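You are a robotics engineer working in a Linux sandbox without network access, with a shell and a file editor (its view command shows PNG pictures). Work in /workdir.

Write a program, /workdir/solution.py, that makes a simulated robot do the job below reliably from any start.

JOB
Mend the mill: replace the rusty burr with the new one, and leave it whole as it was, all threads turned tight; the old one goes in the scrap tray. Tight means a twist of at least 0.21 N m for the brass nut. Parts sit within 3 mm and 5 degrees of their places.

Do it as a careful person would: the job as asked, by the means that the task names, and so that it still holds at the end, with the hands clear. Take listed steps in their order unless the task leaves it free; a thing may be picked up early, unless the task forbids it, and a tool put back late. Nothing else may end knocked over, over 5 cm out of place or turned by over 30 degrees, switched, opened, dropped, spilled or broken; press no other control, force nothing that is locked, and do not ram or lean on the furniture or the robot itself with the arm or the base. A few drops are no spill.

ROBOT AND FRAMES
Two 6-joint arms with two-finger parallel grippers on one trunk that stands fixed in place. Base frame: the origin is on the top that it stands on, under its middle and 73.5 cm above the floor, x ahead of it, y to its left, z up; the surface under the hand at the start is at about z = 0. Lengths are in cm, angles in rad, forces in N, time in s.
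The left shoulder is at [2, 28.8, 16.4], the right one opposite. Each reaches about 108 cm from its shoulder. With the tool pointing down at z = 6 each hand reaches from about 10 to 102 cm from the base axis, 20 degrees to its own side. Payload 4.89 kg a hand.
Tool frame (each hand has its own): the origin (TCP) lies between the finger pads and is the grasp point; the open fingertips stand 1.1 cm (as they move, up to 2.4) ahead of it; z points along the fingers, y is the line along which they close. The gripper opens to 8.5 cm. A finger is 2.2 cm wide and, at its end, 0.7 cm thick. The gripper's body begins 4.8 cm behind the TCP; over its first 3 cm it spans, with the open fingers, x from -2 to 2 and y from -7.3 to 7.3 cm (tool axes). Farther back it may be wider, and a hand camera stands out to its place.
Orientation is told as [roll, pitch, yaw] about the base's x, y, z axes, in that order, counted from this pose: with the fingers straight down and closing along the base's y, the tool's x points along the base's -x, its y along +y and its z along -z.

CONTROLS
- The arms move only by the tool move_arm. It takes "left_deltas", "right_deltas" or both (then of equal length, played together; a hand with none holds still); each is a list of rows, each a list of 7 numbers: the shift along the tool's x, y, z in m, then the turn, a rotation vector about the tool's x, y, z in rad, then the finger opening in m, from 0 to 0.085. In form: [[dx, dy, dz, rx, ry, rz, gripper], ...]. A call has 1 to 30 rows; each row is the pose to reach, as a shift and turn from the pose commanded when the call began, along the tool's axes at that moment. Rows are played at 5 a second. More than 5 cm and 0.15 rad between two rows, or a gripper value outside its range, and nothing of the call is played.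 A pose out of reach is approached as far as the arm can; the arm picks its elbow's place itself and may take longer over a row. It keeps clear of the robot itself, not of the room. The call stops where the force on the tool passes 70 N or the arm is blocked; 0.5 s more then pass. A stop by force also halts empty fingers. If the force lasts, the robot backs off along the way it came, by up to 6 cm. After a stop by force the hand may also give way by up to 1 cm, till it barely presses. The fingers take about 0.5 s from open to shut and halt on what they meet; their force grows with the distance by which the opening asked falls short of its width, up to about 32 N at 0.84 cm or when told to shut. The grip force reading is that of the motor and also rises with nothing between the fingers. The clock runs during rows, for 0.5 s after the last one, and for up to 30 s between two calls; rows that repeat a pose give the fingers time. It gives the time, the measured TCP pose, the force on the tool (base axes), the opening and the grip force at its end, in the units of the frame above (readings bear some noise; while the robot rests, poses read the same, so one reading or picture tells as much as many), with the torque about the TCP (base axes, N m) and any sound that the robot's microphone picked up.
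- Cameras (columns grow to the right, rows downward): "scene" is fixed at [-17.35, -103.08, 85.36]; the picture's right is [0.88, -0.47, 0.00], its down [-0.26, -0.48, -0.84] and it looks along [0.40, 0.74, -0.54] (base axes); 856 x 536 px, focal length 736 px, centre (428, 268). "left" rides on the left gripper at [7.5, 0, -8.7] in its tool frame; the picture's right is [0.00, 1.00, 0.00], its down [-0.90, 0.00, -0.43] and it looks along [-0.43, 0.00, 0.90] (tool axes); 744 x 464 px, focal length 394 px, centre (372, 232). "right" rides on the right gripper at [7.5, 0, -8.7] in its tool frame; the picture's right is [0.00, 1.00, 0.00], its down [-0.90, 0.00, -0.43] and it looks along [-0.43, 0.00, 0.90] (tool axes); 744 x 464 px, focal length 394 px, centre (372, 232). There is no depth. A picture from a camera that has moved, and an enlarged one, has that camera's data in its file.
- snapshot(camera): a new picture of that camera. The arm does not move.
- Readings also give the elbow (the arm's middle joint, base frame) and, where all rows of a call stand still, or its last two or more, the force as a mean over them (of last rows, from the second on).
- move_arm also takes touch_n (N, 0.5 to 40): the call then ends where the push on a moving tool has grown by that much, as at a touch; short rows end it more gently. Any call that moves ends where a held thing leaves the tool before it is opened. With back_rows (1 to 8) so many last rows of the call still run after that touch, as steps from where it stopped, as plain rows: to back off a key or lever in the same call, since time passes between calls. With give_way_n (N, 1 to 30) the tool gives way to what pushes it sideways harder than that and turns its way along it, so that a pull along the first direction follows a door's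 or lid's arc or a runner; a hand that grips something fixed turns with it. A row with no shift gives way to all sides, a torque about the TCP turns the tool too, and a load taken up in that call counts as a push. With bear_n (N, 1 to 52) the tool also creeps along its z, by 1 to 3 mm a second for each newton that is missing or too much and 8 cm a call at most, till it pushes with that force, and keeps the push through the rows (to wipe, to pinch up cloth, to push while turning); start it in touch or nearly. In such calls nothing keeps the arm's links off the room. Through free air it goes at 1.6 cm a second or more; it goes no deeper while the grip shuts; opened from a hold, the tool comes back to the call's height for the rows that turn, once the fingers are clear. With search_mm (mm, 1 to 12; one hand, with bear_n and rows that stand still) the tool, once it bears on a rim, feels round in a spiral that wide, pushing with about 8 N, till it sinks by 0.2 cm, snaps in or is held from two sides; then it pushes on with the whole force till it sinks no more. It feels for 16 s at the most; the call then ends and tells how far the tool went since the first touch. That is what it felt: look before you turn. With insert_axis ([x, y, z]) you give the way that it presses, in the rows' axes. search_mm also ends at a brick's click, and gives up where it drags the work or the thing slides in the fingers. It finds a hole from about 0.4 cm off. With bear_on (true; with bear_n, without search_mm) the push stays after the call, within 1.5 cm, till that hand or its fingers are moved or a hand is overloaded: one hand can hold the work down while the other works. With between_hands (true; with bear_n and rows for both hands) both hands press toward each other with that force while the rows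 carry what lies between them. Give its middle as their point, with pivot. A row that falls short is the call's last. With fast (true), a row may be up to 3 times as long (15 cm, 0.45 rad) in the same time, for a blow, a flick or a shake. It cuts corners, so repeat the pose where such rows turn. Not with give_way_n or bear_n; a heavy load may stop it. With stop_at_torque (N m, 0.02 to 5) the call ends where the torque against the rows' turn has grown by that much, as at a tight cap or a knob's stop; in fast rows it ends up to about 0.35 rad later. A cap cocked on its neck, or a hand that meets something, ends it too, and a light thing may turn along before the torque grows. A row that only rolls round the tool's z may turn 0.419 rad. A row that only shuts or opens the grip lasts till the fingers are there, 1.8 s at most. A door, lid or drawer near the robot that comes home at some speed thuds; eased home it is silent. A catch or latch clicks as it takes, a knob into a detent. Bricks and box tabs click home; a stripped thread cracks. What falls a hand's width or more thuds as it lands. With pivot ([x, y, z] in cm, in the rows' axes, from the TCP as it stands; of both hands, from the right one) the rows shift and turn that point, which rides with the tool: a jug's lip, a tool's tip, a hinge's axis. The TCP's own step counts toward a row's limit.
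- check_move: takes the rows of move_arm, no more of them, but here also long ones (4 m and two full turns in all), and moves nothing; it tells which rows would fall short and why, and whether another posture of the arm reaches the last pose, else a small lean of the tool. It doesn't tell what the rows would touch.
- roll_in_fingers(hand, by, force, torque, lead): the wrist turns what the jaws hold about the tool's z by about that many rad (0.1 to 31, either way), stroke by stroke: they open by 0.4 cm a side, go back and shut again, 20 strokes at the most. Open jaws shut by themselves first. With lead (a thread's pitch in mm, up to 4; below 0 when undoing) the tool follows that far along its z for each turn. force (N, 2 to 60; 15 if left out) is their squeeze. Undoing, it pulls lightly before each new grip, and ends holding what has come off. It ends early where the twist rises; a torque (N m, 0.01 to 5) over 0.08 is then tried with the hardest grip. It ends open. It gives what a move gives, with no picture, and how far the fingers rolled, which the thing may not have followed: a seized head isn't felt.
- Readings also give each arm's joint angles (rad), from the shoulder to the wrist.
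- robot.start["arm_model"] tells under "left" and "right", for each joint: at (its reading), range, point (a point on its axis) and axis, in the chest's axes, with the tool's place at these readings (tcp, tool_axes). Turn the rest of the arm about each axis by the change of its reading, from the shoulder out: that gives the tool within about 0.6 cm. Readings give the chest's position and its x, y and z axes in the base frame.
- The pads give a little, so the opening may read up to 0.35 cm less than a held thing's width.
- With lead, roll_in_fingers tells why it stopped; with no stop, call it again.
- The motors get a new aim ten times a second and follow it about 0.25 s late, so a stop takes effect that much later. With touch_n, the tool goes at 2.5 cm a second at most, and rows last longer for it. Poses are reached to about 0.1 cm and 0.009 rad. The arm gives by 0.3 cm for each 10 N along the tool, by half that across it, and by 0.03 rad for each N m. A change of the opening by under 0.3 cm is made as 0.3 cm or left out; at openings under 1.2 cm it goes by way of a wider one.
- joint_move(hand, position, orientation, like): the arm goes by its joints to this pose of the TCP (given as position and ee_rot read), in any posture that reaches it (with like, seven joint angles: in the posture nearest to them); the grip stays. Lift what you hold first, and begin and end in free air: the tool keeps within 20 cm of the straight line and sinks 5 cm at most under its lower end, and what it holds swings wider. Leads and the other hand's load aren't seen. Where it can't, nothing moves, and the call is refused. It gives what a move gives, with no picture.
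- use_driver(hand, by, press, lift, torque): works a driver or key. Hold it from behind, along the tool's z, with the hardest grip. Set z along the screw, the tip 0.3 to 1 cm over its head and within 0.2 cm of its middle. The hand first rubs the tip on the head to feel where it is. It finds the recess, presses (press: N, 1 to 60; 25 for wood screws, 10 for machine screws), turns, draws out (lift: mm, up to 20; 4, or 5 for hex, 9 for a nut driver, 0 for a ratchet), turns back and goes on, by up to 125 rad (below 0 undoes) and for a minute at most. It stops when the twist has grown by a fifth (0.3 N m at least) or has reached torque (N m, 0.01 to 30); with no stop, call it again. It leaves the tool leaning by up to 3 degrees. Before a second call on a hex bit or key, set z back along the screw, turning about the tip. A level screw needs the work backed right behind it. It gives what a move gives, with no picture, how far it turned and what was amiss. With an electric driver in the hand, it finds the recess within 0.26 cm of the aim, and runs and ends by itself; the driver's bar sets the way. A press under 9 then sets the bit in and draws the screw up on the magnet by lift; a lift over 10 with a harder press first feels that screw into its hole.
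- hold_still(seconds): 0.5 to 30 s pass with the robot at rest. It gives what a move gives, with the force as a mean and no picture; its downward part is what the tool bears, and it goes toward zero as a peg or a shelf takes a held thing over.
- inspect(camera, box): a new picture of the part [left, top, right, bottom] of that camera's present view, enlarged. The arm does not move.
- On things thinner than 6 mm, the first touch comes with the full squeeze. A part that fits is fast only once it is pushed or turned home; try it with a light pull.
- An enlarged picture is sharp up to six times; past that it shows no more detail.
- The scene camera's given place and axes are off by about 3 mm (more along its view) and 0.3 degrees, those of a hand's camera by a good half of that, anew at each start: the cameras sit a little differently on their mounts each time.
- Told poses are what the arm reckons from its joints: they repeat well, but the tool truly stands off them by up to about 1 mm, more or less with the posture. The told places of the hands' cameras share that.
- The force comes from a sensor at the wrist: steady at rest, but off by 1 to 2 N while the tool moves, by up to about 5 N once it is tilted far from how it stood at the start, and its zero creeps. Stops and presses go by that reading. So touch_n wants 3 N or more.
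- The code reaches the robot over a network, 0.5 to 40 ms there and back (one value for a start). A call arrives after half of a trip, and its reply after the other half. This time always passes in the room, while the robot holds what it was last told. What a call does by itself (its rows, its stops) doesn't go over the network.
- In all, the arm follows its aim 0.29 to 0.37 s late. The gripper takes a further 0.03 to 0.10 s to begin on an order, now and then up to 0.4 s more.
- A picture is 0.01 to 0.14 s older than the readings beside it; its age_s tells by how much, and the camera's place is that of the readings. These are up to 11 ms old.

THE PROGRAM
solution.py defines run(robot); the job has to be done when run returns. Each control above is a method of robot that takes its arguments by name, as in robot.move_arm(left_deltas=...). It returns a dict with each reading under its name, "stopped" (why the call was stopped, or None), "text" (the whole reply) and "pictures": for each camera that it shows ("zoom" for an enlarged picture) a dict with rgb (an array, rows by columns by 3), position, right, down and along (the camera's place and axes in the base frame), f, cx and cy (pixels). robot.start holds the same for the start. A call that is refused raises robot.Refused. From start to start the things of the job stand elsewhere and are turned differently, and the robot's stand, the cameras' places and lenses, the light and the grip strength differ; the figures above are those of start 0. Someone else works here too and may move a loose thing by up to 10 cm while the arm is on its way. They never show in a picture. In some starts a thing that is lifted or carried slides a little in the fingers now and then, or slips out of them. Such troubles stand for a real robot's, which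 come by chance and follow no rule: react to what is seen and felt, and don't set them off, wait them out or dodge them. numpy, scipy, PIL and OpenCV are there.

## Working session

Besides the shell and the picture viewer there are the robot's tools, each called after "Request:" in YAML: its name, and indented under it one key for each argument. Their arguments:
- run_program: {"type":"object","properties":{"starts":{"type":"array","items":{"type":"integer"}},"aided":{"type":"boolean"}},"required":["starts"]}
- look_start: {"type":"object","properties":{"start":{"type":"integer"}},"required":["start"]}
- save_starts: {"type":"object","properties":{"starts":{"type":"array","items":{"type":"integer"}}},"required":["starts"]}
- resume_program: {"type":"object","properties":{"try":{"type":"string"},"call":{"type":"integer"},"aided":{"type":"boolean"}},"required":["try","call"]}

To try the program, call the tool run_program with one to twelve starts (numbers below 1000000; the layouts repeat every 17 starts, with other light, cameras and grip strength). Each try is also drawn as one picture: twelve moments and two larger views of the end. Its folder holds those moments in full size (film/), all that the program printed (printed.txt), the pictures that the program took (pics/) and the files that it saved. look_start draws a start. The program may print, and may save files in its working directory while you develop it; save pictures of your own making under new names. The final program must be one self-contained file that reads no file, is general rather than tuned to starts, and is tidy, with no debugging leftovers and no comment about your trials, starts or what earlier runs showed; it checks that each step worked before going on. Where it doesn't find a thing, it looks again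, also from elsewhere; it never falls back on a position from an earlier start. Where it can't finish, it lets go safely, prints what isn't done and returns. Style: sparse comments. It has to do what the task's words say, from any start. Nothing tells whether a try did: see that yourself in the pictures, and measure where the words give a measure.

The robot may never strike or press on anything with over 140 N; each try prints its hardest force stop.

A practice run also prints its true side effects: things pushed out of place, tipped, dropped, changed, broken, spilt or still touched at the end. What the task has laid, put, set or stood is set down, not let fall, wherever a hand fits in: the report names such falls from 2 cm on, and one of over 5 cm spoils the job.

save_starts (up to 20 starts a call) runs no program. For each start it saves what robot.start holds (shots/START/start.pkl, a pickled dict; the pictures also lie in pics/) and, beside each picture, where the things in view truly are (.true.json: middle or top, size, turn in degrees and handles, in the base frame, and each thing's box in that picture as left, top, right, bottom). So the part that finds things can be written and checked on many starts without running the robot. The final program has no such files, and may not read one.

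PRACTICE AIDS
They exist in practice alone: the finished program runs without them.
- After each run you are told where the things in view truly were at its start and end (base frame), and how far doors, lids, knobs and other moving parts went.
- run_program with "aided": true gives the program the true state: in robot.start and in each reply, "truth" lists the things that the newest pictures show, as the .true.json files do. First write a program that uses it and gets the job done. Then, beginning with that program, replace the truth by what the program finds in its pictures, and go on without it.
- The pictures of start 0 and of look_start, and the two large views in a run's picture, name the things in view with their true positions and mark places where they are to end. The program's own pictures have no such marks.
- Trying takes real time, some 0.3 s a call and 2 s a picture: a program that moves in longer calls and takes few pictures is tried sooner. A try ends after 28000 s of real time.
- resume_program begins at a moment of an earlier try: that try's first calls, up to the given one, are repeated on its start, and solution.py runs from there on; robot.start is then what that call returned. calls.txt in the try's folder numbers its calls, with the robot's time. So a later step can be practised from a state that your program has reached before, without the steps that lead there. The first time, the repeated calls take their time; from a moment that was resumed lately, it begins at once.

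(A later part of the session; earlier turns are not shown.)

```bash
cd /workdir; cat src/b_hand.py src/c_room.py
```

```text
# ---------------------------------------------------------------- the arm

class Unfinished(Exception):
    """The job cannot go on."""


class Mishap(Exception):
    """A step failed and may be tried again."""


OPEN, OUT_OF_REACH = 8.5, "a pose is out of reach"
ARM_BASE, WRIST_OFFSET, WRIST_RANGE = np.array([6.0, -42.0]), 13.3, 2.8


def from_state(state):
    return Pose(state[:3], Rotation.from_euler("xyz", state[3:]).as_matrix())


def arm_yaw(point):
    x, y = point[:2] - ARM_BASE
    return np.arctan2(y, x) - np.arcsin(min(1.0, WRIST_OFFSET / np.hypot(x, y)))


def to_state(pose):
    """Position, roll, pitch and the yaw that lies within the wrist's turn."""
    roll, pitch, yaw = Rotation.from_matrix(pose.R).as_euler("xyz")
    return np.r_[pose.p, roll, pitch, arm_yaw(pose.p) + wrap(yaw - arm_yaw(pose.p))]


def wrist_turn(pose):
    return abs(to_state(pose)[5] - arm_yaw(pose.p))


def between(start, goal, pace, turn_pace=0.13):
    change = goal - start
    angle = np.linalg.norm(change[3:5]) + abs(change[5])
    count = max(1, int(np.ceil(max(np.linalg.norm(change[:3]) / pace, angle / turn_pace))))
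    return np.linspace(start, goal, count + 1)[1:]


def as_rows(start, states, opening):
    rows, previous = [], np.zeros(3)
    for state in states:
        move = from_state(start).inverse @ from_state(state)
        rotvec = Rotation.from_matrix(move.R).as_rotvec()
        previous = min(rotvec, rotvec - 2 * PI * unit(rotvec), key=lambda v: np.linalg.norm(v - previous))
        rows.append(np.r_[TOOL_AXES @ move.p / 100, TOOL_AXES @ previous, opening / 100].tolist())
    return rows


class Hand:
    """The right hand. Rows count from the pose last commanded, which is kept in `aim`."""

    def __init__(self, robot):
        self.robot, self.reading = robot, dict(robot.start)
        self.mount_error, self.bias = np.zeros(6), np.zeros(6)
        self.opening = min(self.width, OPEN)
        self.take_in(robot.start["pictures"]["right"])
        self.aim = self.state

    def call(self, control, **arguments):
        reply = getattr(self.robot, control)(**arguments)
        self.reading.update(reply)
        return reply

    @property
    def state(self):
        state = np.r_[self.reading["right_position"], self.reading["right_ee_rot"]] + self.bias
        joints = self.reading["right_joint angles"]
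        state[5] = joints[0] - joints[-1] + wrap(state[5] - joints[0] + joints[-1])
        return state

    @property
    def pose(self):
        return from_state(self.state)

    @property
    def width(self):
        return self.reading["right_gripper_width"]

    @property
    def force(self):
        return np.array(self.reading["right_contact_force"])

    def take_in(self, picture):
        axes = np.transpose([picture["right"], picture["down"], picture["along"]])
        pose = Pose(picture["position"], Rotation.from_matrix(axes).as_matrix()) @ CAMERA.inverse
        difference = to_state(pose) - self.state
        self.bias += np.r_[difference[:3], wrap(difference[3:])]
        return View(picture, pose, self.width, self.mount_error)

    def look(self, points=None):
        """A picture, enlarged round the points if any are given."""
        if points is not None:
            seen = (self.pose @ CAMERA).inverse(points)
            size = np.array([WIDTH, HEIGHT])
            pixels = size / 2 + FOCAL * seen[:, :2] / np.maximum(seen[:, 2:], 1)
            share = max(((np.ptp(pixels, axis=0) + 30) / size).max(), 1 / 4)
            if share < 0.8:
                corner = np.clip((pixels.min(0) + pixels.max(0) - share * size) / 2, 0, (1 - share) * size)
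                box = np.r_[corner, corner + share * size].round().astype(int).tolist()
                return self.take_in(self.call("inspect", camera="right", box=box)["pictures"]["zoom"])
        return self.take_in(self.call("snapshot", camera="right")["pictures"]["right"])

    def play(self, states, rest=0, **options):
        """Plays the states as rows. Returns why that ended early, or None."""
        for first in range(0, len(states), 24):
            part = list(states[first:first + 24])
            part += part[-1:] * rest * (first + 24 >= len(states))
            reply = self.call("move_arm", right_deltas=as_rows(self.aim, part, self.opening), **options)
            short = "out of reach" in reply["text"] and np.abs((self.state - part[-1]) * (1, 1, 1, 9, 9, 9)).max() > 0.5
            ended, way = reply["stopped"] or (OUT_OF_REACH if short else None), part[-1] - self.aim
            if not ended:
                self.aim = part[-1]
            elif "touch_n" in options and "on the row" in reply["text"] and way[:3].any():
                self.aim = self.aim + way * ((self.state - self.aim)[:3] @ way[:3]) / (way[:3] @ way[:3])
            else:
                self.aim = self.state
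            if ended:
                return ended

    def go(self, *poses, pace=3.0, rest=1):
        """Through free air by straight legs. The aim is then drawn toward where the hand came to stand."""
        states = [self.aim]
        for pose in poses:
            if len(poses) == 1 or np.abs(to_state(pose) - states[-1]).max() > 0.02:
                states += list(between(states[-1], to_state(pose), pace))
        ended = self.play(states[1:], rest)
        if ended:
            raise Mishap(ended)
        self.aim += 0.4 * (self.state - self.aim)

    def align(self, pose, tolerance=0.05):
        """Goes there, and corrects until the hand stands that close sideways."""
        self.go(pose, pace=2.0)
        for _ in range(5):
            miss = to_state(pose) - self.state
            if np.linalg.norm(miss[:2]) < tolerance:
                return
            self.go(from_state(self.aim + 0.8 * miss))

    def feel(self, shift, push=4.0, pace=0.3):
        """A slow, straight move. Returns whether a touch ended it."""
        ended = self.play(between(self.aim, self.aim + np.r_[shift, 0, 0, 0], pace), touch_n=push)
        if ended and ("left the tool" in ended or ended == OUT_OF_REACH):
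            raise Mishap(ended)
        return bool(ended)

    def descend(self, z, push=4.0):
        return self.feel((z - self.aim[2]) * UP, push)

    def spin(self, yaw, pace=0.4, **options):
        """Rolls about the tool's own axis to that yaw. Returns whether it was stopped."""
        by = yaw - self.aim[5]
        angles = np.linspace(0, by, int(abs(by) / pace) + 2)[1:]
        rows = [[0, 0, 0, 0, 0, -angle, self.opening / 100] for angle in angles.tolist()]
        stopped = self.call("move_arm", right_deltas=rows, **options)["stopped"]
        self.aim = to_state(from_state(self.aim).spun(self.state[5] - self.aim[5] if stopped else by))
        return bool(stopped)

    def twist(self):
        """The torque about the vertical, as a mean of several readings."""
        return np.mean([self.call("hold_still", seconds=0.5)["right_torque"][2] for _ in range(4)])

    def grip(self, opening):
        self.opening = min(opening, OPEN)
        self.play([self.aim], rest=2)

    def reaches(self, *poses):
        states = [self.aim]
        for pose in poses:
            states += list(between(states[-1], to_state(pose), 20.0, 1.0))
        try:
            return "fall short" not in self.robot.check_move(right_deltas=as_rows(self.aim, states[1:], self.opening))["text"]
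        except self.robot.Refused:
            return False


def park_left(robot):
    start = np.r_[robot.start["left_position"], robot.start["left_ee_rot"]]
    states = between(start, np.array([45, 63, 52, 0, 0, 0.5]), 4.0)
    for first in range(0, len(states), 30):
        robot.move_arm(left_deltas=as_rows(start, states[first:first + 30], OPEN))
        start = states[first:first + 30][-1]


# ---------------------------------------------------------------- free space

@lru_cache(maxsize=None)
def hand_bulk(opening, step=1.5):
    body = [Solid((-2, -7.3, 4.8), (2, 7.3, 5)), lathe(4.4, 4.4, 6.5, 7), lathe(3.2, 3.2, 6.5, 12, x=-8),
            lathe(4.4, 4.4, 12, 12.5)]
    fingers = finger_solids(opening)
    return np.vstack([solid.samples(step) for solid in fingers[:4]]
                     + [solid.samples(step + 0.5) for solid in fingers[4:] + body])


def wrist_bulk(hand):
    centre = hand.backed(18.5).p
    forward, left = heading(arm_yaw(centre) + np.array([0, PI / 2]))
    joint = centre - 10 * unit(np.cross(left, hand.R[:, 2]))
    links = np.array([centre, joint, joint - 6.5 * left, joint - WRIST_OFFSET * left,
                      joint - WRIST_OFFSET * left - 8 * forward + 1.5 * UP])
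    return (links[:, None] + 4.5 * directions(PI / 2, 6) - 5 * np.sin(hand.tilt) * UP).reshape(-1, 3)


def overlap(points, bodies):
    """How many of the points lie in the bodies or in the table."""
    count = np.sum(points[:, 2] < -0.05)
    for body in bodies:
        local = body.pose.inverse(points[np.linalg.norm(points - body.middle, axis=1) < body.shape.extent + 0.3])
        count += sum(solid.count(local) for solid in body.shape.solids) if len(local) else 0
    return count


def can_rest(shape, pose, others, slack):
    """Whether the shape lies clear of the others there, and is borne by something."""
    points = pose(shape.fine[::1 + len(shape.fine) // 3000])
    lifted = [overlap(points + rise * UP, others) for rise in (-slack - 0.3, 0, slack)]
    return min(lifted[1:]) < 0.03 * len(points) and lifted[0] > 0


class Relief:
    """The heights of the bodies on the table, on a grid."""

    LOW, HIGH = np.array([-5, -60, 0]), np.array([80, 50, 60])

    def __init__(self, step, bodies=()):
        self.step, self.size = step, ((self.HIGH - self.LOW) / step).astype(int)
        self.ground = self.heights = np.zeros(self.size[:2])
        Relief.furnish(self, bodies)

    def index(self, points):
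        cells = np.clip(np.round((points - self.LOW) / self.step).astype(int), 0, self.size - 1)
        return tuple(np.moveaxis(cells, -1, 0))

    def furnish(self, bodies):
        self.heights = self.ground.copy()
        for body in bodies:
            points = body.pose(body.shape.fine)
            np.maximum.at(self.heights, self.index(points)[:2], points[:, 2])

    def landing(self, points):
        """By how much each set of points has to rise to rest on the relief."""
        return (self.heights[self.index(points)[:2]] - points[..., 2]).max(-1)


class Room(Relief):
    """Where the table is bare, and how far any point is from what stands on it."""

    CLUTTER_HEIGHT, TRUNK_X, TRUNK_HEIGHT = 28, 9, 12

    def __init__(self, views, bodies):
        super().__init__(1)
        cells = grid(np.arange(self.size[0]), np.arange(self.size[1]), [0]) + self.LOW
        seen, bare = np.zeros((2, len(cells)), bool)
        for view in views:
            seen |= view.shows(cells, occluders(bodies))
            bare |= view.shows_bare_top(cells, occluders(bodies))
        clutter = cv2.morphologyEx(np.uint8(seen & ~bare).reshape(self.size[:2]), cv2.MORPH_OPEN, np.ones((5, 5)))
        self.ground = np.where(clutter, self.CLUTTER_HEIGHT, -1.0)
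        trunk = self.ground[:self.TRUNK_X - self.LOW[0]]
        trunk[:] = trunk.clip(self.TRUNK_HEIGHT)
        self.bare, self.distance = bare.reshape(self.size[:2]), None
        self.furnish(bodies)

    def furnish(self, bodies):
        super().furnish(bodies)
        self.distance = distance_transform_edt(np.arange(self.size[2]) > self.heights[..., None] + 0.5)

    def clearance(self, hand, bulk):
        return self.distance[self.index(np.vstack([hand(bulk), wrist_bulk(hand)]))].min()

    def clear_height(self, hand, bulk, margin):
        """The least height, from the hand's own upward, at which it keeps that margin."""
        x, y, z = self.index(np.vstack([hand(bulk), wrist_bulk(hand)]))
        rises = np.arange(max(1, 47 - hand.p[2]), dtype=int)
        clear = self.distance[x, y, np.minimum(z + rises[:, None], self.size[2] - 1)].min(1) >= margin
        return hand.p[2] + max(rises[clear].min(initial=rises[-1]), margin - 1.5 - hand(bulk)[:, 2].min())

    def bare_margins(self, points):
        return distance_transform_edt(self.bare)[self.index(points)[:2]].min(-1)

    def is_cluttered(self, tile):
        return (self.ground[self.index(tile + grid([-3, 3], [-3, 3], [0]))[:2]] == self.CLUTTER_HEIGHT).all()

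    def avoid(self, points):
        self.bare[self.index(points)[:2]] = False


# ---------------------------------------------------------------- finding

def match(views, body, guesses, reach, step, others, spread=RESTING):
    """Searches round the guesses and fits the best. Returns how well it fits, and the pose."""
    shifts = grid(steps(reach, step), steps(reach, step), [0])
    pose = search(views, body.shape, guesses, shifts, step, others)[0][1]
    reaches = sorted({2 * step, step, min(step, 0.05), 0.04}, reverse=True)
    (share, pose), = fit(views, [(body.shape, pose, spread)], others, reaches)
    return share * (colour_share(views, body, pose, others) > 0.4), pose


def spins(shape, pose, step):
    return [pose.spun(a) for a in np.arange(0, shape.period or 0.01, min(2 * step / shape.radius, 0.2))]


def attitudes(shape, ups, step):
    """The turns of the shape, about a step apart at its ends, in which one of these directions points up."""
    found = []
    for up in ups:
        span = 2 * PI * np.hypot(*up[:2]) if shape.round else shape.period if up[2] == 1 else 2 * PI
        count = max(1, int(np.ceil(span / min(3 * step / shape.extent, 0.5))))
        whole = 2 * PI if shape.round else span
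        found += [turn(k * whole / count * UP) @ standing(up) for k in range(count)]
    return found


def resting_ups(shape):
    return np.vstack([rest[:1] if shape.round else rest for rest in shape.rests])


def leaning_ups(shape):
    tilts = np.linspace(0, PI, 10)
    return np.vstack([directions(tilt, 1 if shape.round else 1 + int(15 * np.sin(tilt))) for tilt in tilts])


def busy_tiles(views):
    """The middles of the 8 cm squares of the table that are in view and not all bare."""
    cells = grid(steps(4, 0.8), steps(4, 0.8), [0])
    return [tile for tile in grid(np.arange(12, 66, 8), np.arange(-48, 41, 8), [0])
            if any(view.shows(tile[None], []) for view in views)
            and not np.any([view.shows_bare_top(tile + cells) for view in views], axis=0).all()]


def scan(views, body, ups, centres, others, reach=4.0):
    """Tries the body at rest round each centre, also under what overhangs; as (score, pose), the best first."""
    shape, found = body.shape, []
    step = 0.4 if shape.extent < 8 else 0.7
    reliefs = [Relief(step, [other for other in others if other.pose.p[2] < z]) for z in (1, PLATE_Z + 1, 99)]
    shifts = grid(steps(reach, step), steps(reach, step), [0])
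    probes = shape.bulk[::1 + len(shape.bulk) // 250]
    for rotation, centre in itertools.product(attitudes(shape, ups, step), centres):
        pose, lower = Pose((centre - rotation @ shape.middle) * (1, 1, 0), rotation), -99
        for relief in reliefs:
            rises = relief.landing(pose(probes) + shifts[:, None])
            new, lower = rises > lower + 0.5, rises
            if new.any():
                level = np.median(rises[new])
                found += search(views, shape, [pose.raised(level)], (shifts + (rises - level)[:, None] * UP)[new], step,
                                rough=shape.round)
    return sorted(found, key=lambda item: -item[0])


def distinct(views, body, found, others, least):
    """Of those that score that much in full view, show the body's colour and lie apart, the best first."""
    shape, kept = body.shape, []
    poses = [pose for _, pose in sorted(found, key=lambda item: -item[0])[:60]]
    for score, pose in search(views, shape, poses, np.zeros((1, 3)), 0.4, others, rough=shape.round):
        if (score > least and all(apart(pose(shape.middle), other(shape.middle)) > 2.5 for other in kept)
                and colour_share(views, body, pose, others) > 0.3 and can_rest(shape, pose, others, 0.8)):
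            kept.append(pose)
    return kept


def agreement(views, body, pose, others):
    """How well the pose fits in the second best of the views."""
    return sorted(fit([view], [(body.shape, pose, np.array(FREE) / 10)], others, (0.04,))[0][0] for view in views)[-2]


def refine(views, body, pose, others):
    """Climbs to the pose that fits best, in any attitude. Returns how well it fits, and the pose."""
    shape, nudges = body.shape, np.vstack([np.zeros(3), np.eye(3), -np.eye(3)])
    for step in (0.4, 0.4, 0.4, 0.2, 0.2, 0.2, 0.1, 0.1):
        poses = [pose.turned(nudge * min(2 * step / shape.extent, 0.25), pose(shape.middle)) for nudge in nudges]
        pose = search(views, shape, poses, grid(*[steps(3 * step, step)] * 3), step, others, rough=shape.round)[0][1]
    return match(views, body, spins(shape, pose, 0.05) if shape.round else [pose], 0.1, 0.1, others, FREE)
```

```bash
cd /workdir; sed -n 1,370p src/d_job.py
```

```text
# ---------------------------------------------------------------- grips

class Grip:
    """The hand's pose in a part's frame. Only a plain grip will do for fitting the part."""

    def __init__(self, pose, width, play=1.9, cost=0.0, plain=True):
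        self.pose, self.width, self.cost, self.plain = pose, width, cost, plain
        self.opening = min(width + play, OPEN)


class Faces:
    """Two opposite faces, that far apart along each frame's y, from low to high along its z."""

    def __init__(self, frames, width, low, high):
        self.frames, self.width, self.low, self.high = frames, width, low, high

    def grips(self):
        reach, length = finger_reach(self.width), self.high - self.low
        contact = np.linspace(self.low, self.high, 12)[:, None] * UP
        for pitch, x, depth in grid(steps(2.6, 0.26), steps(0.9, 0.45), np.arange(0, 2, 0.3)):
            hand = upright(contact.mean(0), pitch=pitch) @ Pose((x, 0, reach - depth))
            across, _, along = hand.inverse(contact).T
            bite = length * np.mean((np.abs(across) < 1) & (along > -reach))
            if bite >= min(0.9, 0.6 * length):
                cost = abs(x) - 2 * min(bite, 1.5) - depth
                yield from (Grip(frame @ hand, self.width, 1.2, cost, False) for frame in self.frames)


def round_about(count, x=0.0, y=0.0):
    return [upright((x, 0, 0), k * 2 * PI / count) @ Pose((0, y, 0)) for k in range(count)]


def both_ways(frames):
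    return [frame.spun(a) for frame in frames for a in (0, PI)]


class Part(Body):
    """Heights are of its foot on the mill: at its seat, and where it has to find its way in."""

    def __init__(self, name, shape, colour, seat_z, entry_z, plain, faces):
        super().__init__(name, shape, colour)
        self.seat_z, self.entry_z, self.faces = seat_z, entry_z, faces
        frames, height = plain
        self.grips = [Grip(frame.raised(height), faces[0].width) for frame in frames]
        self.seat_yaw = self.rise = 0.0
        self.trapped = False

    def best_rest(self, grip):
        """How the part is best laid down from this grip: a cost, and the direction in it that points up."""
        ups = np.vstack(self.shape.rests)
        ranks = np.repeat(np.arange(len(self.shape.rests)), [len(rest) for rest in self.shape.rests])
        tilts = np.arccos(np.clip(ups @ grip.pose.R[:, 2], -1, 1))
        hand, own = grip.pose(hand_bulk(round(grip.opening, 1), 4.0)) @ ups.T, self.shape.bulk[::3] @ ups.T
        costs = 10 * ranks + 3 * tilts ** 2 + 60 * (tilts > MAX_TILT) + 40 * np.maximum(own.min(0) - hand.min(0), 0)
        return costs.min(), ups[costs.argmin()]


def burr(name, colour):
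    return Part(name, BURR, colour, PLATE_Z, SHOULDER_Z, (round_about(8), 8.3), [Faces(round_about(24), 2.98, 3.6, 6.6)])


def upper_parts():
    arm = both_ways([Pose((4.2, 0, 0))])
    return [
        Part("hopper", HOPPER, COPPER, PLATE_Z, 9.95, (both_ways(round_about(2, y=5.33)), 8.33),
             [Faces(both_ways(round_about(16, y=5.33)), 0.57, 5.9, 7.4), Faces(round_about(2), 7.45, 0.2, 2.6)]),
        Part("crank", CRANK, GREEN, 16.95, 18.3, (arm, 2.5),
             [Faces(arm, 1.58, 0.1, 0.8), Faces(round_about(16, x=9.8), 2.76, 2.4, 3.9)]),
        Part("spacer", SPACER, STEEL, 18.35, STUD_Z, (round_about(8), 2.52), [Faces(round_about(24), 2.85, 0, 0.9)]),
        Part("brass nut", NUT, BRASS, 19.3, STUD_Z, (round_about(8), 2.5), [Faces(round_about(24), 3.08, 0, 1.7)])]


# ---------------------------------------------------------------- the job

SURVEYS = [[upright((33, y, 46), 0, 0.3) for y in (-24, -7, 8)],
           [upright((38, 4, 44), 1.3, 0.3), upright((34, -14, 46), -1.3, 0.3), upright((42, -8, 46), 0, 0.1)]]
PECKS = list(zip(np.vstack([np.zeros((3, 3)), 0.09 * directions(PI / 2, 5), 0.18 * directions(PI / 2, 7)]),
                 itertools.cycle((0, 0.07, -0.07))))
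HELD = (0.5, 0.1, 0.5, 0.03, 0.15, 0.05)
NUT_LEAD, NUT_TORQUE, STROKE = 0.125 / (2 * PI), 0.28, 5.4
GOOD_FIT, CLEAR, MAX_TILT = 0.45, 3.0, 1.05
MAX_TRIES, MAX_MISHAPS = 8, 40


class Job:
    def __init__(self, robot):
        self.robot, self.hand = robot, Hand(robot)
        self.base, self.tray = Body("mill", BASE, GREEN), Body("scrap tray", TRAY, RED)
        self.old_burr, self.new_burr = burr("rusty burr", RUST), burr("new burr", STEEL)
        self.hopper, self.crank, self.spacer, self.nut = upper = upper_parts()
        self.stack, self.wanted = [self.old_burr, *upper], [self.new_burr, *upper]
        self.bodies = [self.base, self.tray, self.new_burr, *self.stack]
        self.held = self.grip = self.grasp = self.room = None
        self.sure = self.calibrated = self.tight = self.verified = False
        self.tries, self.chance, self.way_back = 0, np.random.default_rng(0), []

    # ---- where things are

    def around(self, *left_out):
        return [body for body in self.bodies if body.pose and body not in (self.held, *left_out)]

    def track_held(self):
        if self.held:
            self.held.pose = self.hand.pose @ self.grasp

    def seat(self, part):
        return upright(self.base.pose.p * (1, 1, 0) + (part.seat_z + part.rise) * UP, self.base.pose.yaw + part.seat_yaw)

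    def seats(self, part):
        return [self.seat(part).spun(a) for a in np.arange(0, 2 * PI - 0.01, max(part.shape.period, PI / 4))]

    def outward(self, body):
        """The body as it looks; the mill has the round outlines of its parts on it."""
        if body is not self.base:
            return body
        parts = [(part.shape, part.seat_z * UP) for part in self.stack if part.shape.round]
        edges = [shape.edges[~shape.keyed] + np.r_[lift, np.zeros(9)] for shape, lift in parts]
        solids = [Solid(solid.low + lift, solid.high + lift, solid.radii) for shape, lift in parts
                  for solid in shape.solids if solid.low[0] == -solid.high[0]]
        whole = Body(body.name, Shape([], [BASE.edges, *edges], PI / 2, BASE.solids + solids, [BASE.patch]), GREEN)
        whole.last_seen = body.last_seen
        return whole

    def place_mill(self, pose):
        self.base.pose = pose
        for part in self.stack:
            part.pose = self.seat(part)

    def on_shaft(self, part):
        return bool(apart(part.place, self.base.place) < 2.2)

    def on_mill(self, part):
        return apart(part.pose(part.shape.bulk), self.base.pose.p).min() < 7.5

    def is_scrapped(self):
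        if not (self.tray.pose and self.old_burr.pose) or self.held is self.old_burr:
            return False
        points = (self.tray.pose.inverse @ self.old_burr.pose)(BURR.bulk)
        return np.abs(points[:, :2]).max() < 6.2 and points[:, 2].min() < 1 and np.ptp(points[:, :2], axis=0).max() < 11

    def is_seated(self, part, yaw_slack=0.075):
        seat, period = self.seat(part), part.shape.period
        return (apart(part.pose.p, seat.p) < 0.35 and part.pose.tilt < 0.08
                and abs(part.pose.p[2] - part.seat_z) < (1.1 if part is self.nut else 0.3)
                and (period < 1 or abs(wrap(part.pose.yaw - seat.yaw, period)) < yaw_slack))

    def lose(self, body):
        if body in self.stack:
            self.stack.remove(body)
        for lost in [body] + self.stack * (body is self.base):
            lost.lose()
        return Mishap(f"the {body.name} is not where it was")

    def settle(self, body, pose):
        """Notes where the body was found."""
        if body is self.base:
            if body.last_seen:
                pose = pose.spun(PI / 2 * round(wrap(body.last_seen.yaw - pose.yaw) / (PI / 2)))
            return self.place_mill(pose)
        if body in (self.spacer, self.nut) and pose.tilt > PI / 2:
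            pose = pose.turned(PI * pose.R[:, 0], pose(body.shape.middle))
        body.pose = pose
        if body is not self.tray and self.is_seated(body):
            body.rise = max(0.0, pose.p[2] - body.seat_z) * (body is self.nut)
            self.stack.append(body)

    # ---- looking

    def look(self, points=None):
        view = self.hand.look(points)
        if self.held:
            view.in_front.append((self.held.shape.solids, view.hand @ self.grasp))
        return view

    def overview(self, poses):
        views = []
        for pose in poses:
            self.hand.go(from_state(self.hand.aim).at_height(pose.p[2]), pose, pace=4.0)
            views.append(self.look())
        return views

    def look_round(self, point, height, points=None, yaws=None):
        hand, views, middle = self.hand, [], arm_yaw(point)
        hand.opening = hand.opening if self.held else OPEN
        self.room.furnish(self.around())
        turns = np.sort(wrap(yaws - middle)) if yaws is not None else np.array([-2.0, 0, 2.0])
        for yaw in middle + turns[::1 if hand.aim[5] < middle else -1]:
            poses = [upright(point + height * UP - back * heading(yaw + a), yaw + a)
                     for back in (5, 0, 10) for a in (0, 0.4, -0.4)]
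            poses = [pose.at_height(self.room.clear_height(pose, self.bulk(), CLEAR)) for pose in poses]
            pose = next((pose for pose in poses if wrist_turn(pose) < WRIST_RANGE and hand.reaches(pose)), None)
            if pose:
                self.travel(pose)
                views.append(self.look(points))
        return views

    def survey(self):
        views = []
        for poses in SURVEYS:
            views += self.overview(poses)
            for body in [body for body in (self.base, self.tray, self.new_burr) if not body.pose]:
                sought, others = self.outward(body), self.around(body)
                for guess in distinct(views, sought, scan(views, sought, [UP], busy_tiles(views), others), others, 0.2)[:3]:
                    share, pose = match(views, sought, spins(body.shape, guess.at_height(0), 0.2), 0.8, 0.2, others)
                    if share > 0.3 and not body.pose:
                        self.settle(body, pose)
                if body is self.base and body.pose:
                    turns = spins(CRANK, self.crank.pose, 0.4)
                    _, pose = match(views, self.crank, turns, 0.4, 0.2, self.around(self.crank))
                    self.crank.pose, self.crank.seat_yaw = pose, pose.yaw - body.pose.yaw
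            if all(body.pose for body in self.bodies):
                self.room = Room(views, self.around())
                return
        raise Mishap("not found: " + ", ".join(body.name for body in self.bodies if not body.pose))

    def calibrate(self):
        """Views from all round the mill give its pose, its pins' line and the camera's true mount."""
        views = self.look_round(self.base.pose.p, 29, yaws=self.base.pose.yaw + np.arange(4) * PI / 2)
        if len(views) < 3:
            raise Mishap("the mill cannot be seen from enough sides")
        bodies = base, hopper, crank, nut = self.base, self.hopper, self.crank, self.nut
        for reaches in ((0.5, 0.3, 0.15), (0.15, 0.08, 0.05, 0.04)):
            items = [(body.shape, body.pose, RESTING if body is base else SEATED) for body in bodies]
            shares, poses = zip(*fit(views, items, self.around(*bodies), reaches, calibrate=True))
            base.pose, hopper.pose, crank.pose, nut.pose = poses
            ears = [upright(hopper.pose.p, base.pose.yaw + a) for a in (0, PI / 2)]
            _, hopper.pose = match(views, hopper, ears, 0.2, 0.1, self.around(hopper), SEATED)
            _, nut.pose = match(views, nut, spins(NUT, nut.pose, 0.05), 0.2, 0.07, self.around(nut))
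        if min(shares[:3]) < 0.35:
            self.hand.mount_error[:], self.room = 0, None
            raise self.lose(base)
        pose = base.pose.spun(PI / 2 * round(wrap(hopper.pose.yaw - base.pose.yaw) / (PI / 2)))
        for part in (self.old_burr, self.new_burr, crank, self.spacer):
            part.seat_yaw = crank.pose.yaw - pose.yaw
        self.place_mill(pose)
        self.calibrated = True

    def guesses(self, views, body):
        """Likely poses of a lost body, from where it was last seen outward."""
        shape, others, last = body.shape, self.around(body), body.last_seen(body.shape.middle)
        tiles, found = sorted(busy_tiles(views), key=lambda tile: apart(tile, last)), []
        if isinstance(body, Part) and apart(last, self.base.pose.p) < 9:
            heights = np.arange(body.seat_z, STUD_Z, 0.3) - self.seat(body).p[2]
            found = search(views, shape, spins(shape, self.seat(body), 0.4), grid(steps(0.4, 0.2), steps(0.4, 0.2), heights),
                           0.4, others, rough=shape.round)
        tiles, tried = [tile for tile in tiles if not self.room.is_cluttered(tile)], []
        for batch, least in ((tiles[:9], 0.45), (tiles[9:20], 0.4), (tiles[20:], 0.25)):
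            found += scan(views, body, resting_ups(shape), batch, others)
            fresh = [pose for pose in distinct(views, body, found, others, least)
                     if all(apart(pose(shape.middle), middle) > 2 for middle in tried)]
            for pose in fresh[:2]:
                tried.append(pose(shape.middle))
                yield pose

    def confirm(self, body, guess):
        """Looks at the guess from close by. Returns the body's pose, or None."""
        shape, others = body.shape, self.around(body)
        middle = guess(shape.middle)
        frame = middle + (shape.extent + 1.5) * directions(PI / 2, 8)
        self.bodies.append(Body("guess", shape, body.colour, guess))
        try:
            views = self.look_round(middle, 11 + shape.extent, frame)
        finally:
            self.bodies.pop()
        if len(views) < 2:
            return None
        options = []

        def weigh(share, pose, favour=1.0):
            fits = share > GOOD_FIT and can_rest(shape, pose, others, 0.25) and agreement(views, body, pose, others) > 0.35
            options.append((share * (favour if fits else 0.01), pose))

        if isinstance(body, Part):
            weigh(*refine(views, body, guess, others))
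            if options[0][0] < 0.65:
                for _, pose in scan(views, body, leaning_ups(shape), [middle], others, reach=2.8)[:4]:
                    weigh(*refine(views, body, pose, others))
            guess = max(options, key=lambda item: item[0])[1]
        if guess.tilt < 0.15 and (guess.p[2] < 0.25 or not options):
            turns = spins(shape, upright(guess.p * (1, 1, 0), guess.yaw), 0.15)
            weigh(*match(views, body, turns, 0.8, 0.1, others), favour=1.15)
        share, pose = max(options, key=lambda item: item[0])
        return pose if share > GOOD_FIT else None

    def find(self, body):
        sought, last = self.outward(body), body.last_seen(body.shape.middle) * (1, 1, 0)
        for poses in (None, *SURVEYS):
            views = self.overview(poses) if poses else self.look_round(last, 33)
            for guess in self.guesses(views, sought) if views else ():
                pose = self.confirm(sought, guess)
                if pose:
                    return self.settle(body, pose)
        if body not in (self.spacer, self.nut) or self.hopper not in self.stack:
            raise Unfinished(f"the {body.name} cannot be found")
        body.trapped = True

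    def check_mill(self):
        base = self.base
        whole, others = self.outward(base), self.around(base, *[part for part in self.stack if part.shape.round])
        view = self.look(base.pose(whole.shape.edges[:, :3]))
        stayed, moved = (match([view], whole, [base.pose], reach, 0.1, others) for reach in (0, 0.8))
        share, pose = moved if moved[0] > 1.15 * stayed[0] else stayed
        if share < GOOD_FIT - 0.05:
            raise self.lose(base)
        if apart(pose.p, base.pose.p) < 0.2:
            pose = upright((pose.p + base.pose.p) / 2, base.pose.yaw + wrap(pose.yaw - base.pose.yaw) / 2)
        self.place_mill(pose)

    def check_resting(self, body):
        """Makes sure that the body is where it is thought to be, and notes its exact pose."""
        seated, shape = body in self.stack, body.shape
        if seated:
            self.check_mill()
        view = self.look(body.middle + 1.2 * (body.pose(shape.bulk) - body.middle))
        turns = steps(min(shape.period / 2, (0.3 if seated else 1.2) / shape.radius), 0.15 / shape.radius)
        share, body.pose = match([view], body, [body.pose.spun(a) for a in turns], 1.0, 0.12, self.around(body))
        if share < GOOD_FIT or seated and not self.is_seated(body, 0.075 if body is self.crank else 0.2):
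            raise self.lose(body)

    def check_grasp(self):
        """Measures how the held part sits in the fingers. Returns whether it sits well enough to be fitted."""
        part, hand = self.held, self.hand
        if hand.width < self.grip.width / 2:
            raise Mishap(f"the {part.name} has left the fingers")
        view = hand.look((hand.pose @ self.grasp)(part.shape.bulk))
        view.hand, view.in_front = Pose(), [(finger_solids(hand.width), Pose())]
        found, pads = [], Pose((0, 0, 0.5 - finger_reach(hand.width)))
        for slide, swing, step in ((0.25, 0.05, 0.08), (1.6, 0.6, 0.16)):
            lever = np.linalg.norm((pads.inverse @ self.grasp)(part.shape.bulk), axis=1).max()
            guesses = [pads @ upright(pitch=a) @ pads.inverse @ self.grasp for a in steps(swing, min(0.1, 2 * step / lever))]
            shifts = grid(steps(slide, step), steps(0.15, step), steps(slide, step))
            pose = search([view], part.shape, guesses, shifts, step, rough=part is self.nut)[0][1]
            guesses = [pose.spun(a) for a in steps(0.2, 0.05)] if part is self.nut else [pose]
            pose = search([view], part.shape, guesses, grid(*[steps(0.15, 0.05)] * 3), 0.05)[0][1]
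            found += fit([view], [(part.shape, pose, HELD)])
            if found[0][0] > 0.65:
                break
        share, pose = max(found, key=lambda item: item[0])
        self.sure = share > 0.5 and abs(hand.width - self.grip.width) < 0.4
        if self.sure:
            self.grasp = pose
        return self.sure and self.grip.plain and self.grasp.tilt < 0.3

    # ---- getting about

    def bulk(self, opening=None):
        points = hand_bulk(round(opening or max(self.hand.width, self.hand.opening), 1))
        return np.vstack([points, self.grasp(self.held.shape.bulk[::3])]) if self.held else points

    def travel(self, goal):
        """Over whatever is in the way, and no higher than that takes."""
        hand, bulk = self.hand, self.bulk()
        margin = CLEAR + 3 * bool(self.held and not self.sure)
        self.room.furnish(self.around())
        low = min(hand.aim[2], goal.p[2])
        start = to_state(from_state(hand.aim).at_height(low))
        way = np.vstack([start, between(start, to_state(goal.at_height(low)), 1.5)])
        needed = np.array([self.room.clear_height(from_state(state), bulk, margin) for state in way])
        needed[[0, -1]] = np.maximum(needed[[0, -1]], [hand.aim[2], goal.p[2]])
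        heights = (needed - 2 * apart(way[:, None, :3], way[:, :3])).max(1)
        way[:, 2] = np.minimum(np.maximum.accumulate(heights), np.maximum.accumulate(heights[::-1])[::-1])
        corners = np.r_[True, np.abs(np.diff(way[:, 2], 2)) > 1e-3, True]
        poses = [from_state(state) for state in way[corners]]
        self.way_back = poses[way[corners, 2].argmax():][::-1]
        hand.go(*poses, goal, pace=3.4)

    def best_pose(self, poses, costs, bulk_of, allowed=lambda i: True):
        """The index of the hand pose within reach that best trades its cost against clearance, or None."""
```

```bash
cd /workdir; sed -n 371,720p src/d_job.py
```

```text
        costs = costs + 2 * (self.tries - 1) * self.chance.random(len(poses))
        queue, missed = sorted((cost, False, i) for i, cost in enumerate(costs)), []
        while queue and len(missed) < 30:
            cost, judged, i = heapq.heappop(queue)
            pose = poses[i]
            if not judged:
                if wrist_turn(pose) < WRIST_RANGE and allowed(i):
                    cost += 0.3 * wrist_turn(pose) + 3 * max(4 - self.room.clearance(pose, bulk_of(i)), 0)
                    heapq.heappush(queue, (cost, True, i))
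            elif not any(apart(pose.p, other.p) < 3 and np.abs(pose.R - other.R).max() < 0.25 for other in missed):
                if self.hand.reaches(pose.at_height(max(pose.p[2] + 8, self.hand.aim[2])), pose.backed(9), pose):
                    return i
                missed.append(pose)

    # ---- taking and leaving parts

    def choose_grip(self, part):
        seated, others = part in self.stack, self.around(part)
        self.room.furnish(self.around(part, *(self.stack + [self.base]) * self.on_shaft(part)))

        def cost(grip):
            pose = part.pose @ grip.pose
            if not grip.plain:
                return grip.cost + 3 * pose.tilt ** 2 + part.best_rest(grip)[0]
            return min(0.5 * abs(to_state(seat @ grip.pose)[5] - to_state(pose)[5])
                       + 20 * (wrist_turn(seat @ grip.pose) > WRIST_RANGE) for seat in self.seats(part))

        def fits(grip):
            pose, own = part.pose @ grip.pose, [part] * (not grip.plain)
            return seated or not (overlap(pose(hand_bulk(grip.opening, 0.4)), others + own)
                                  or own and overlap(pose(hand_bulk(grip.width + 0.4, 0.4)), own)
                                  or any(overlap(pose.backed(d)(hand_bulk(grip.opening, 0.9)), others + own)
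                                         for d in np.arange(1.5, 13, 1.5)))

        for family in (part.grips, (grip for faces in part.faces for grip in faces.grips())):
            grips = [grip for grip in family if (part.pose @ grip.pose).tilt < MAX_TILT]
            choice = self.best_pose([part.pose @ grip.pose for grip in grips], np.array([cost(grip) for grip in grips]),
                                    lambda i: hand_bulk(grips[i].opening), lambda i: fits(grips[i]))
            if choice is not None:
                return grips[choice]
        part.trapped = self.hopper in self.stack and apart(part.middle, self.base.place) < 18 and not seated
        raise Mishap(f"the {part.name} cannot be taken hold of")

    def standoff(self, part, hand):
        return max(3.0, max(part.top, STUD_Z * self.on_shaft(part)) + 3.5 - hand.p[2])

    def approach(self, part):
        """Brings the open fingers round the part."""
        hand, self.grip = self.hand, self.choose_grip(part)
        goal, hand.opening = part.pose @ self.grip.pose, self.grip.opening
        standoff = self.standoff(part, goal)
        self.travel(goal.backed(standoff + 3.5))
        self.check_resting(part)
        goal = part.pose @ self.grip.pose
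        hand.align(goal.backed(standoff), 0.1)
        if hand.feel(-standoff * goal.R[:, 2]) and np.linalg.norm(hand.pose.p - goal.p) > 0.35:
            raise self.lose(part)

    def pinch(self, part):
        self.hand.grip(0)
        if abs(self.hand.width - self.grip.width) > 0.4:
            raise self.lose(part)

    def lift(self):
        hand, part = self.hand, self.held
        self.track_held()
        if self.on_shaft(part):
            shift = max(0.1, STUD_Z + 3 - part.pose(part.shape.bulk)[:, 2].min()) * UP
        else:
            shift = 3 * hand.pose.R[:, 2] / hand.pose.R[2, 2]
        start = hand.aim[2]
        if hand.feel(shift, push=18, pace=1.0):
            hand.descend(start, 10)
            self.held = None
            raise self.lose(part)

    def take(self, part):
        """Returns whether the part then sits well enough to be fitted."""
        self.approach(part)
        if part is self.nut and part in self.stack:
            self.unscrew()
        else:
            self.pinch(part)
        self.held, self.grasp, part.rise = part, self.grip.pose.inverse, 0.0
        self.stack = [other for other in self.stack if other is not part]
        self.tight &= part is not self.nut
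        self.lift()
        return self.check_grasp()

    def release(self, part, pose):
        hand, part.pose, self.held = self.hand, pose, None
        hand.grip(self.grip.opening)
        hand.go(from_state(hand.aim).backed(self.standoff(part, hand.pose) + 3.5), pace=2.0, rest=2)

    def set_down(self, target):
        part, hand = self.held, self.hand
        self.travel(target.raised(2.0 if self.sure else 4.0) @ self.grasp.inverse)
        self.check_grasp()
        goal = target @ self.grasp.inverse
        if self.sure:
            hand.go(goal.raised(1.2), rest=0)
        if not hand.descend(goal.p[2] - (0.7 if self.sure else 3)) or self.sure and hand.state[2] > goal.p[2] + 0.8:
            self.room.avoid(target(part.shape.bulk))
            raise Mishap(f"the {part.name} did not come down where it should")
        self.release(part, target)
        if target.tilt > 0.01 or not self.sure:
            raise self.lose(part)
        self.check_resting(part)

    def lay_aside(self, part):
        """Sets the held part down on bare table near the mill, upright if the grip allows, off the burrs' ways."""
        self.track_held()
        self.room.furnish(self.around() + [Body("scrap", BURR, RUST, Pose(self.tray.place))])
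        level = Pose(R=standing(part.best_rest(Grip(self.grasp.inverse, self.grip.width, 1.2))[1]))
        level = level.raised(-level(part.shape.fine)[:, 2].min()).shifted(level(part.shape.middle) * (-1, -1, 0))
        places = grid(np.arange(18, 54, 2), np.arange(-34, 30, 2), [0])
        places = places[places[:, 1] < 0.6 * places[:, 0]]
        ways = np.vstack([np.linspace(self.base.place, body.place, 12) for body in (self.tray, self.new_burr)])
        place_costs = (0.15 * apart(places, self.base.place) + 0.1 * apart(places, part.middle)
                       + 0.3 * np.maximum(part.shape.radius + 4 - apart(places[:, None], ways).min(1), 0))
        spots, costs = [], []
        for yaw in part.pose.yaw + np.arange(8) * PI / 4:
            spot = upright(yaw=yaw) @ level
            free = self.room.bare_margins(spot(part.shape.bulk[::5]) + places[:, None]) > 3
            spots += [spot.shifted(place) for place in places[free]]
            costs += list(place_costs[free] + 0.6 * abs(to_state(spot.shifted(part.middle) @ self.grasp.inverse)[5] - self.hand.aim[5]))
        bulk = self.bulk(self.grip.opening)
        choice = self.best_pose([spot @ self.grasp.inverse for spot in spots], np.array(costs), lambda i: bulk)
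        if choice is None:
            raise Mishap(f"there is no room for the {part.name}")
        self.set_down(spots[choice])

    def best_place(self, places, bias=0.0):
        """The index of the place for the held part that takes the least turn of the wrist."""
        poses, bulk = [place @ self.grasp.inverse for place in places], self.bulk(self.grip.opening)
        yaws = np.array([to_state(pose)[5] for pose in poses])
        choice = self.best_pose(poses, 0.6 * np.abs(yaws - self.hand.aim[5]) - bias * yaws, lambda i: bulk)
        if choice is None:
            raise Mishap(f"the place for the {self.held.name} is out of reach")
        return choice

    def scrap(self, part):
        if not self.take(part):
            return
        self.room.furnish(self.around(self.tray))
        places = [upright(self.tray.pose.p + 0.4 * UP, part.pose.yaw + k * PI / 4) for k in range(8)]
        place = places[self.best_place(places)]
        self.travel(place.raised(5.5) @ self.grasp.inverse)
        self.check_resting(self.tray)
        self.set_down(upright(self.tray.pose.p + 0.4 * UP, place.yaw))

    def mount(self, part):
        hand = self.hand
        if not self.take(part):
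            return
        self.room.furnish(self.around(self.base, *self.stack))
        choice = self.best_place(self.seats(part), bias=1.5 * (part is self.nut))

        def goal(z, yaw=0.0):
            return self.seats(part)[choice].at_height(z).spun(yaw) @ self.grasp.inverse

        def foot():
            return (hand.pose @ self.grasp).p[2]

        self.travel(goal(STUD_Z + 3))
        self.check_mill()
        if not self.check_grasp():
            raise Mishap(f"the {part.name} has shifted in the fingers")
        if part.entry_z < STUD_Z:
            hand.align(goal(STUD_Z + 1), 0.1)
            if hand.descend(goal(part.entry_z + 0.6).p[2]):
                raise Mishap(f"the {part.name} met something")
        for shift, yaw in PECKS:
            hand.align(goal(part.entry_z + 0.6, yaw).shifted(shift))
            hand.descend(goal(part.seat_z - 0.5).p[2], 6)
            if foot() < part.entry_z - (0.3 if part is self.nut else 0.7):
                break
            hand.feel(0.6 * UP, push=10)
        if part is self.new_burr and foot() > part.seat_z + 0.2:
            hand.descend(goal(part.seat_z - 0.5).p[2], 16)
        if foot() > part.seat_z + (1.1 if part is self.nut else 0.3):
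            raise Mishap(f"the {part.name} does not go home")
        self.stack.append(part)
        if part is self.crank and yaw:
            hand.go(goal(foot() + 0.15), pace=0.3)
        if part is self.nut:
            part.rise = foot() - part.seat_z
            self.drive_nut()
        self.release(part, self.seat(part))
        self.check_resting(part)

    # ---- the nut

    def regrip_nut(self, yaw):
        hand = self.hand
        hand.grip(self.grip.opening)
        hand.spin(yaw)
        hand.align(upright(self.seat(self.nut).p + self.grip.pose.p, yaw), 0.07)
        self.pinch(self.nut)

    def unscrew(self):
        """Turns the nut by strokes until a light pull lifts it."""
        hand, middle = self.hand, arm_yaw(self.base.pose.p)
        for _ in range(11):
            self.regrip_nut(middle - STROKE / 2)
            hand.go(from_state(hand.aim).raised(0.2), rest=0)
            start = hand.aim[5]
            hand.spin(middle + STROKE / 2, stop_at_torque=0.3 if self.nut.rise else 1.0)
            self.nut.rise = min(self.nut.rise + NUT_LEAD * (hand.aim[5] - start), 0.9)
            if not hand.feel(0.8 * UP, pace=0.15):
                return
        raise Mishap("the nut does not come off")

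    def drive_nut(self):
        """One stroke. Returns whether the nut came tight."""
        hand, start, last = self.hand, self.hand.aim[5], arm_yaw(self.base.pose.p) - STROKE / 2
        hand.go(from_state(hand.aim).raised(-0.08), rest=0)
        twist = 0.0
        while hand.aim[5] > last + 0.01 and twist < NUT_TORQUE:
            stopped = hand.spin(max(last, hand.aim[5] - STROKE / 2), pace=0.1, stop_at_torque=0.12)
            for _ in range(10 * (stopped or hand.reading["right_torque"][2] > 0.12)):
                twist = hand.twist()
                if twist >= NUT_TORQUE or hand.aim[5] < last - 0.15:
                    break
                hand.spin(hand.aim[5] - np.clip(0.8 * (NUT_TORQUE - twist), 0.05, 0.12))
        self.nut.rise = max(0.0, self.nut.rise - NUT_LEAD * (start - hand.aim[5]))
        return twist >= NUT_TORQUE

    def tighten(self, nut):
        self.approach(nut)
        for _ in range(10):
            self.regrip_nut(arm_yaw(self.base.pose.p) + STROKE / 2)
            if self.drive_nut():
                break
        else:
            raise Mishap("the nut does not come tight")
        self.release(nut, self.seat(nut))
        if nut.rise > 0.3:
            return self.take(nut)
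        self.check_resting(nut)
        self.tight = True

    # ---- the order of work

    def verify(self):
        for body in (self.old_burr, self.crank):
            self.look_round(body.middle, 17, yaws=np.array([arm_yaw(body.middle)]))
            self.check_resting(body)
        self.verified = True

    def next_step(self):
        loose = [body for body in self.bodies if isinstance(body, Part) and body not in self.stack]
        trapped = [part for part in loose if part.trapped]
        lost = [body for body in self.bodies if not body.pose and body not in trapped]
        coming = self.wanted[len(self.stack):][:1] if self.stack == self.wanted[:len(self.stack)] else None
        if not self.room:
            return self.survey,
        if not self.calibrated:
            return self.calibrate,
        if lost:
            return self.find, lost[0]
        if self.held:
            return self.lay_aside, self.held
        if trapped and self.hopper in self.stack:
            return self.take, self.stack[-1]
        if trapped:
            trapped[0].trapped = False
            trapped[0].lose()
            return self.find, trapped[0]
        strays = [part for part in loose if self.on_mill(part) and [part] != coming]
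        if strays or coming is None:
            part = (strays or self.stack)[-1]
            return self.scrap if part is self.old_burr else self.take, part
        if not self.is_scrapped():
            return self.scrap, self.old_burr
        if coming:
            return self.mount, coming[0]
        if not self.tight:
            return self.tighten, self.nut
        if not self.verified:
            return self.verify,

    def recover(self, mishap):
        """Frees the hand."""
        hand = self.hand
        hand.call("hold_still", seconds=1.0)
        self.track_held()
        if self.held and (self.held in self.stack or hand.width < self.grip.width / 2):
            self.lose(self.held)
            self.held = None
        if not self.held:
            hand.grip(max(hand.opening, hand.width + 1.2))
        if str(mishap) == OUT_OF_REACH and self.way_back:
            nearest = np.argmin([np.linalg.norm(pose.p - hand.pose.p) for pose in self.way_back])
            way, self.way_back = self.way_back[nearest:], []
            return hand.go(*way)
        if self.held:
            self.lift()
        elif hand.aim[2] < 27:
            hand.feel(6 * hand.pose.R[:, 2], push=15, pace=1.0)
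        if not all(body.pose for body in self.bodies):
            hand.go(from_state(hand.aim).at_height(max(hand.aim[2], 33 if self.held else 28)))

    def work(self):
        tries, trouble = {}, None
        while True:
            try:
                if trouble:
                    self.recover(trouble)
                step = self.next_step()
                if not step:
                    return
                self.tries = tries[step] = tries.get(step, 0) + 1
                if self.tries > MAX_TRIES:
                    raise Unfinished(trouble or "a step does not take")
                trouble = None
                step[0](*step[1:])
            except (Mishap, self.robot.Refused) as mishap:
                tries[None] = tries.get(None, 0) + 1
                if tries[None] > MAX_MISHAPS:
                    raise Unfinished(mishap)
                trouble = mishap

    def withdraw(self):
        """Sets down what is still held, and takes the hand clear."""
        hand = self.hand
        for step in (lambda: self.lay_aside(self.held), lambda: hand.descend(0.0)):
            with suppress(Mishap, self.robot.Refused):
                if self.held:
                    step()
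        with suppress(Mishap, self.robot.Refused):
            hand.grip(max(hand.opening, hand.width + 1.5))
            hand.feel(max(0.1, 38 - hand.aim[2]) * UP, push=20, pace=1.0)

    def undone(self):
        missing = [f"the {part.name} is not fitted" for part in self.wanted if part not in self.stack]
        return (missing + ["the rusty burr is not in the tray"] * (not self.is_scrapped())
                + ["the nut is not tightened on the new burr"] * (not self.tight))


def run(robot):
    job = Job(robot)
    park_left(robot)
    try:
        job.work()
    except Unfinished as reason:
        print(f"Not done, as {reason}:", "; ".join(job.undone()) or "the last check")
    finally:
        job.withdraw()
```

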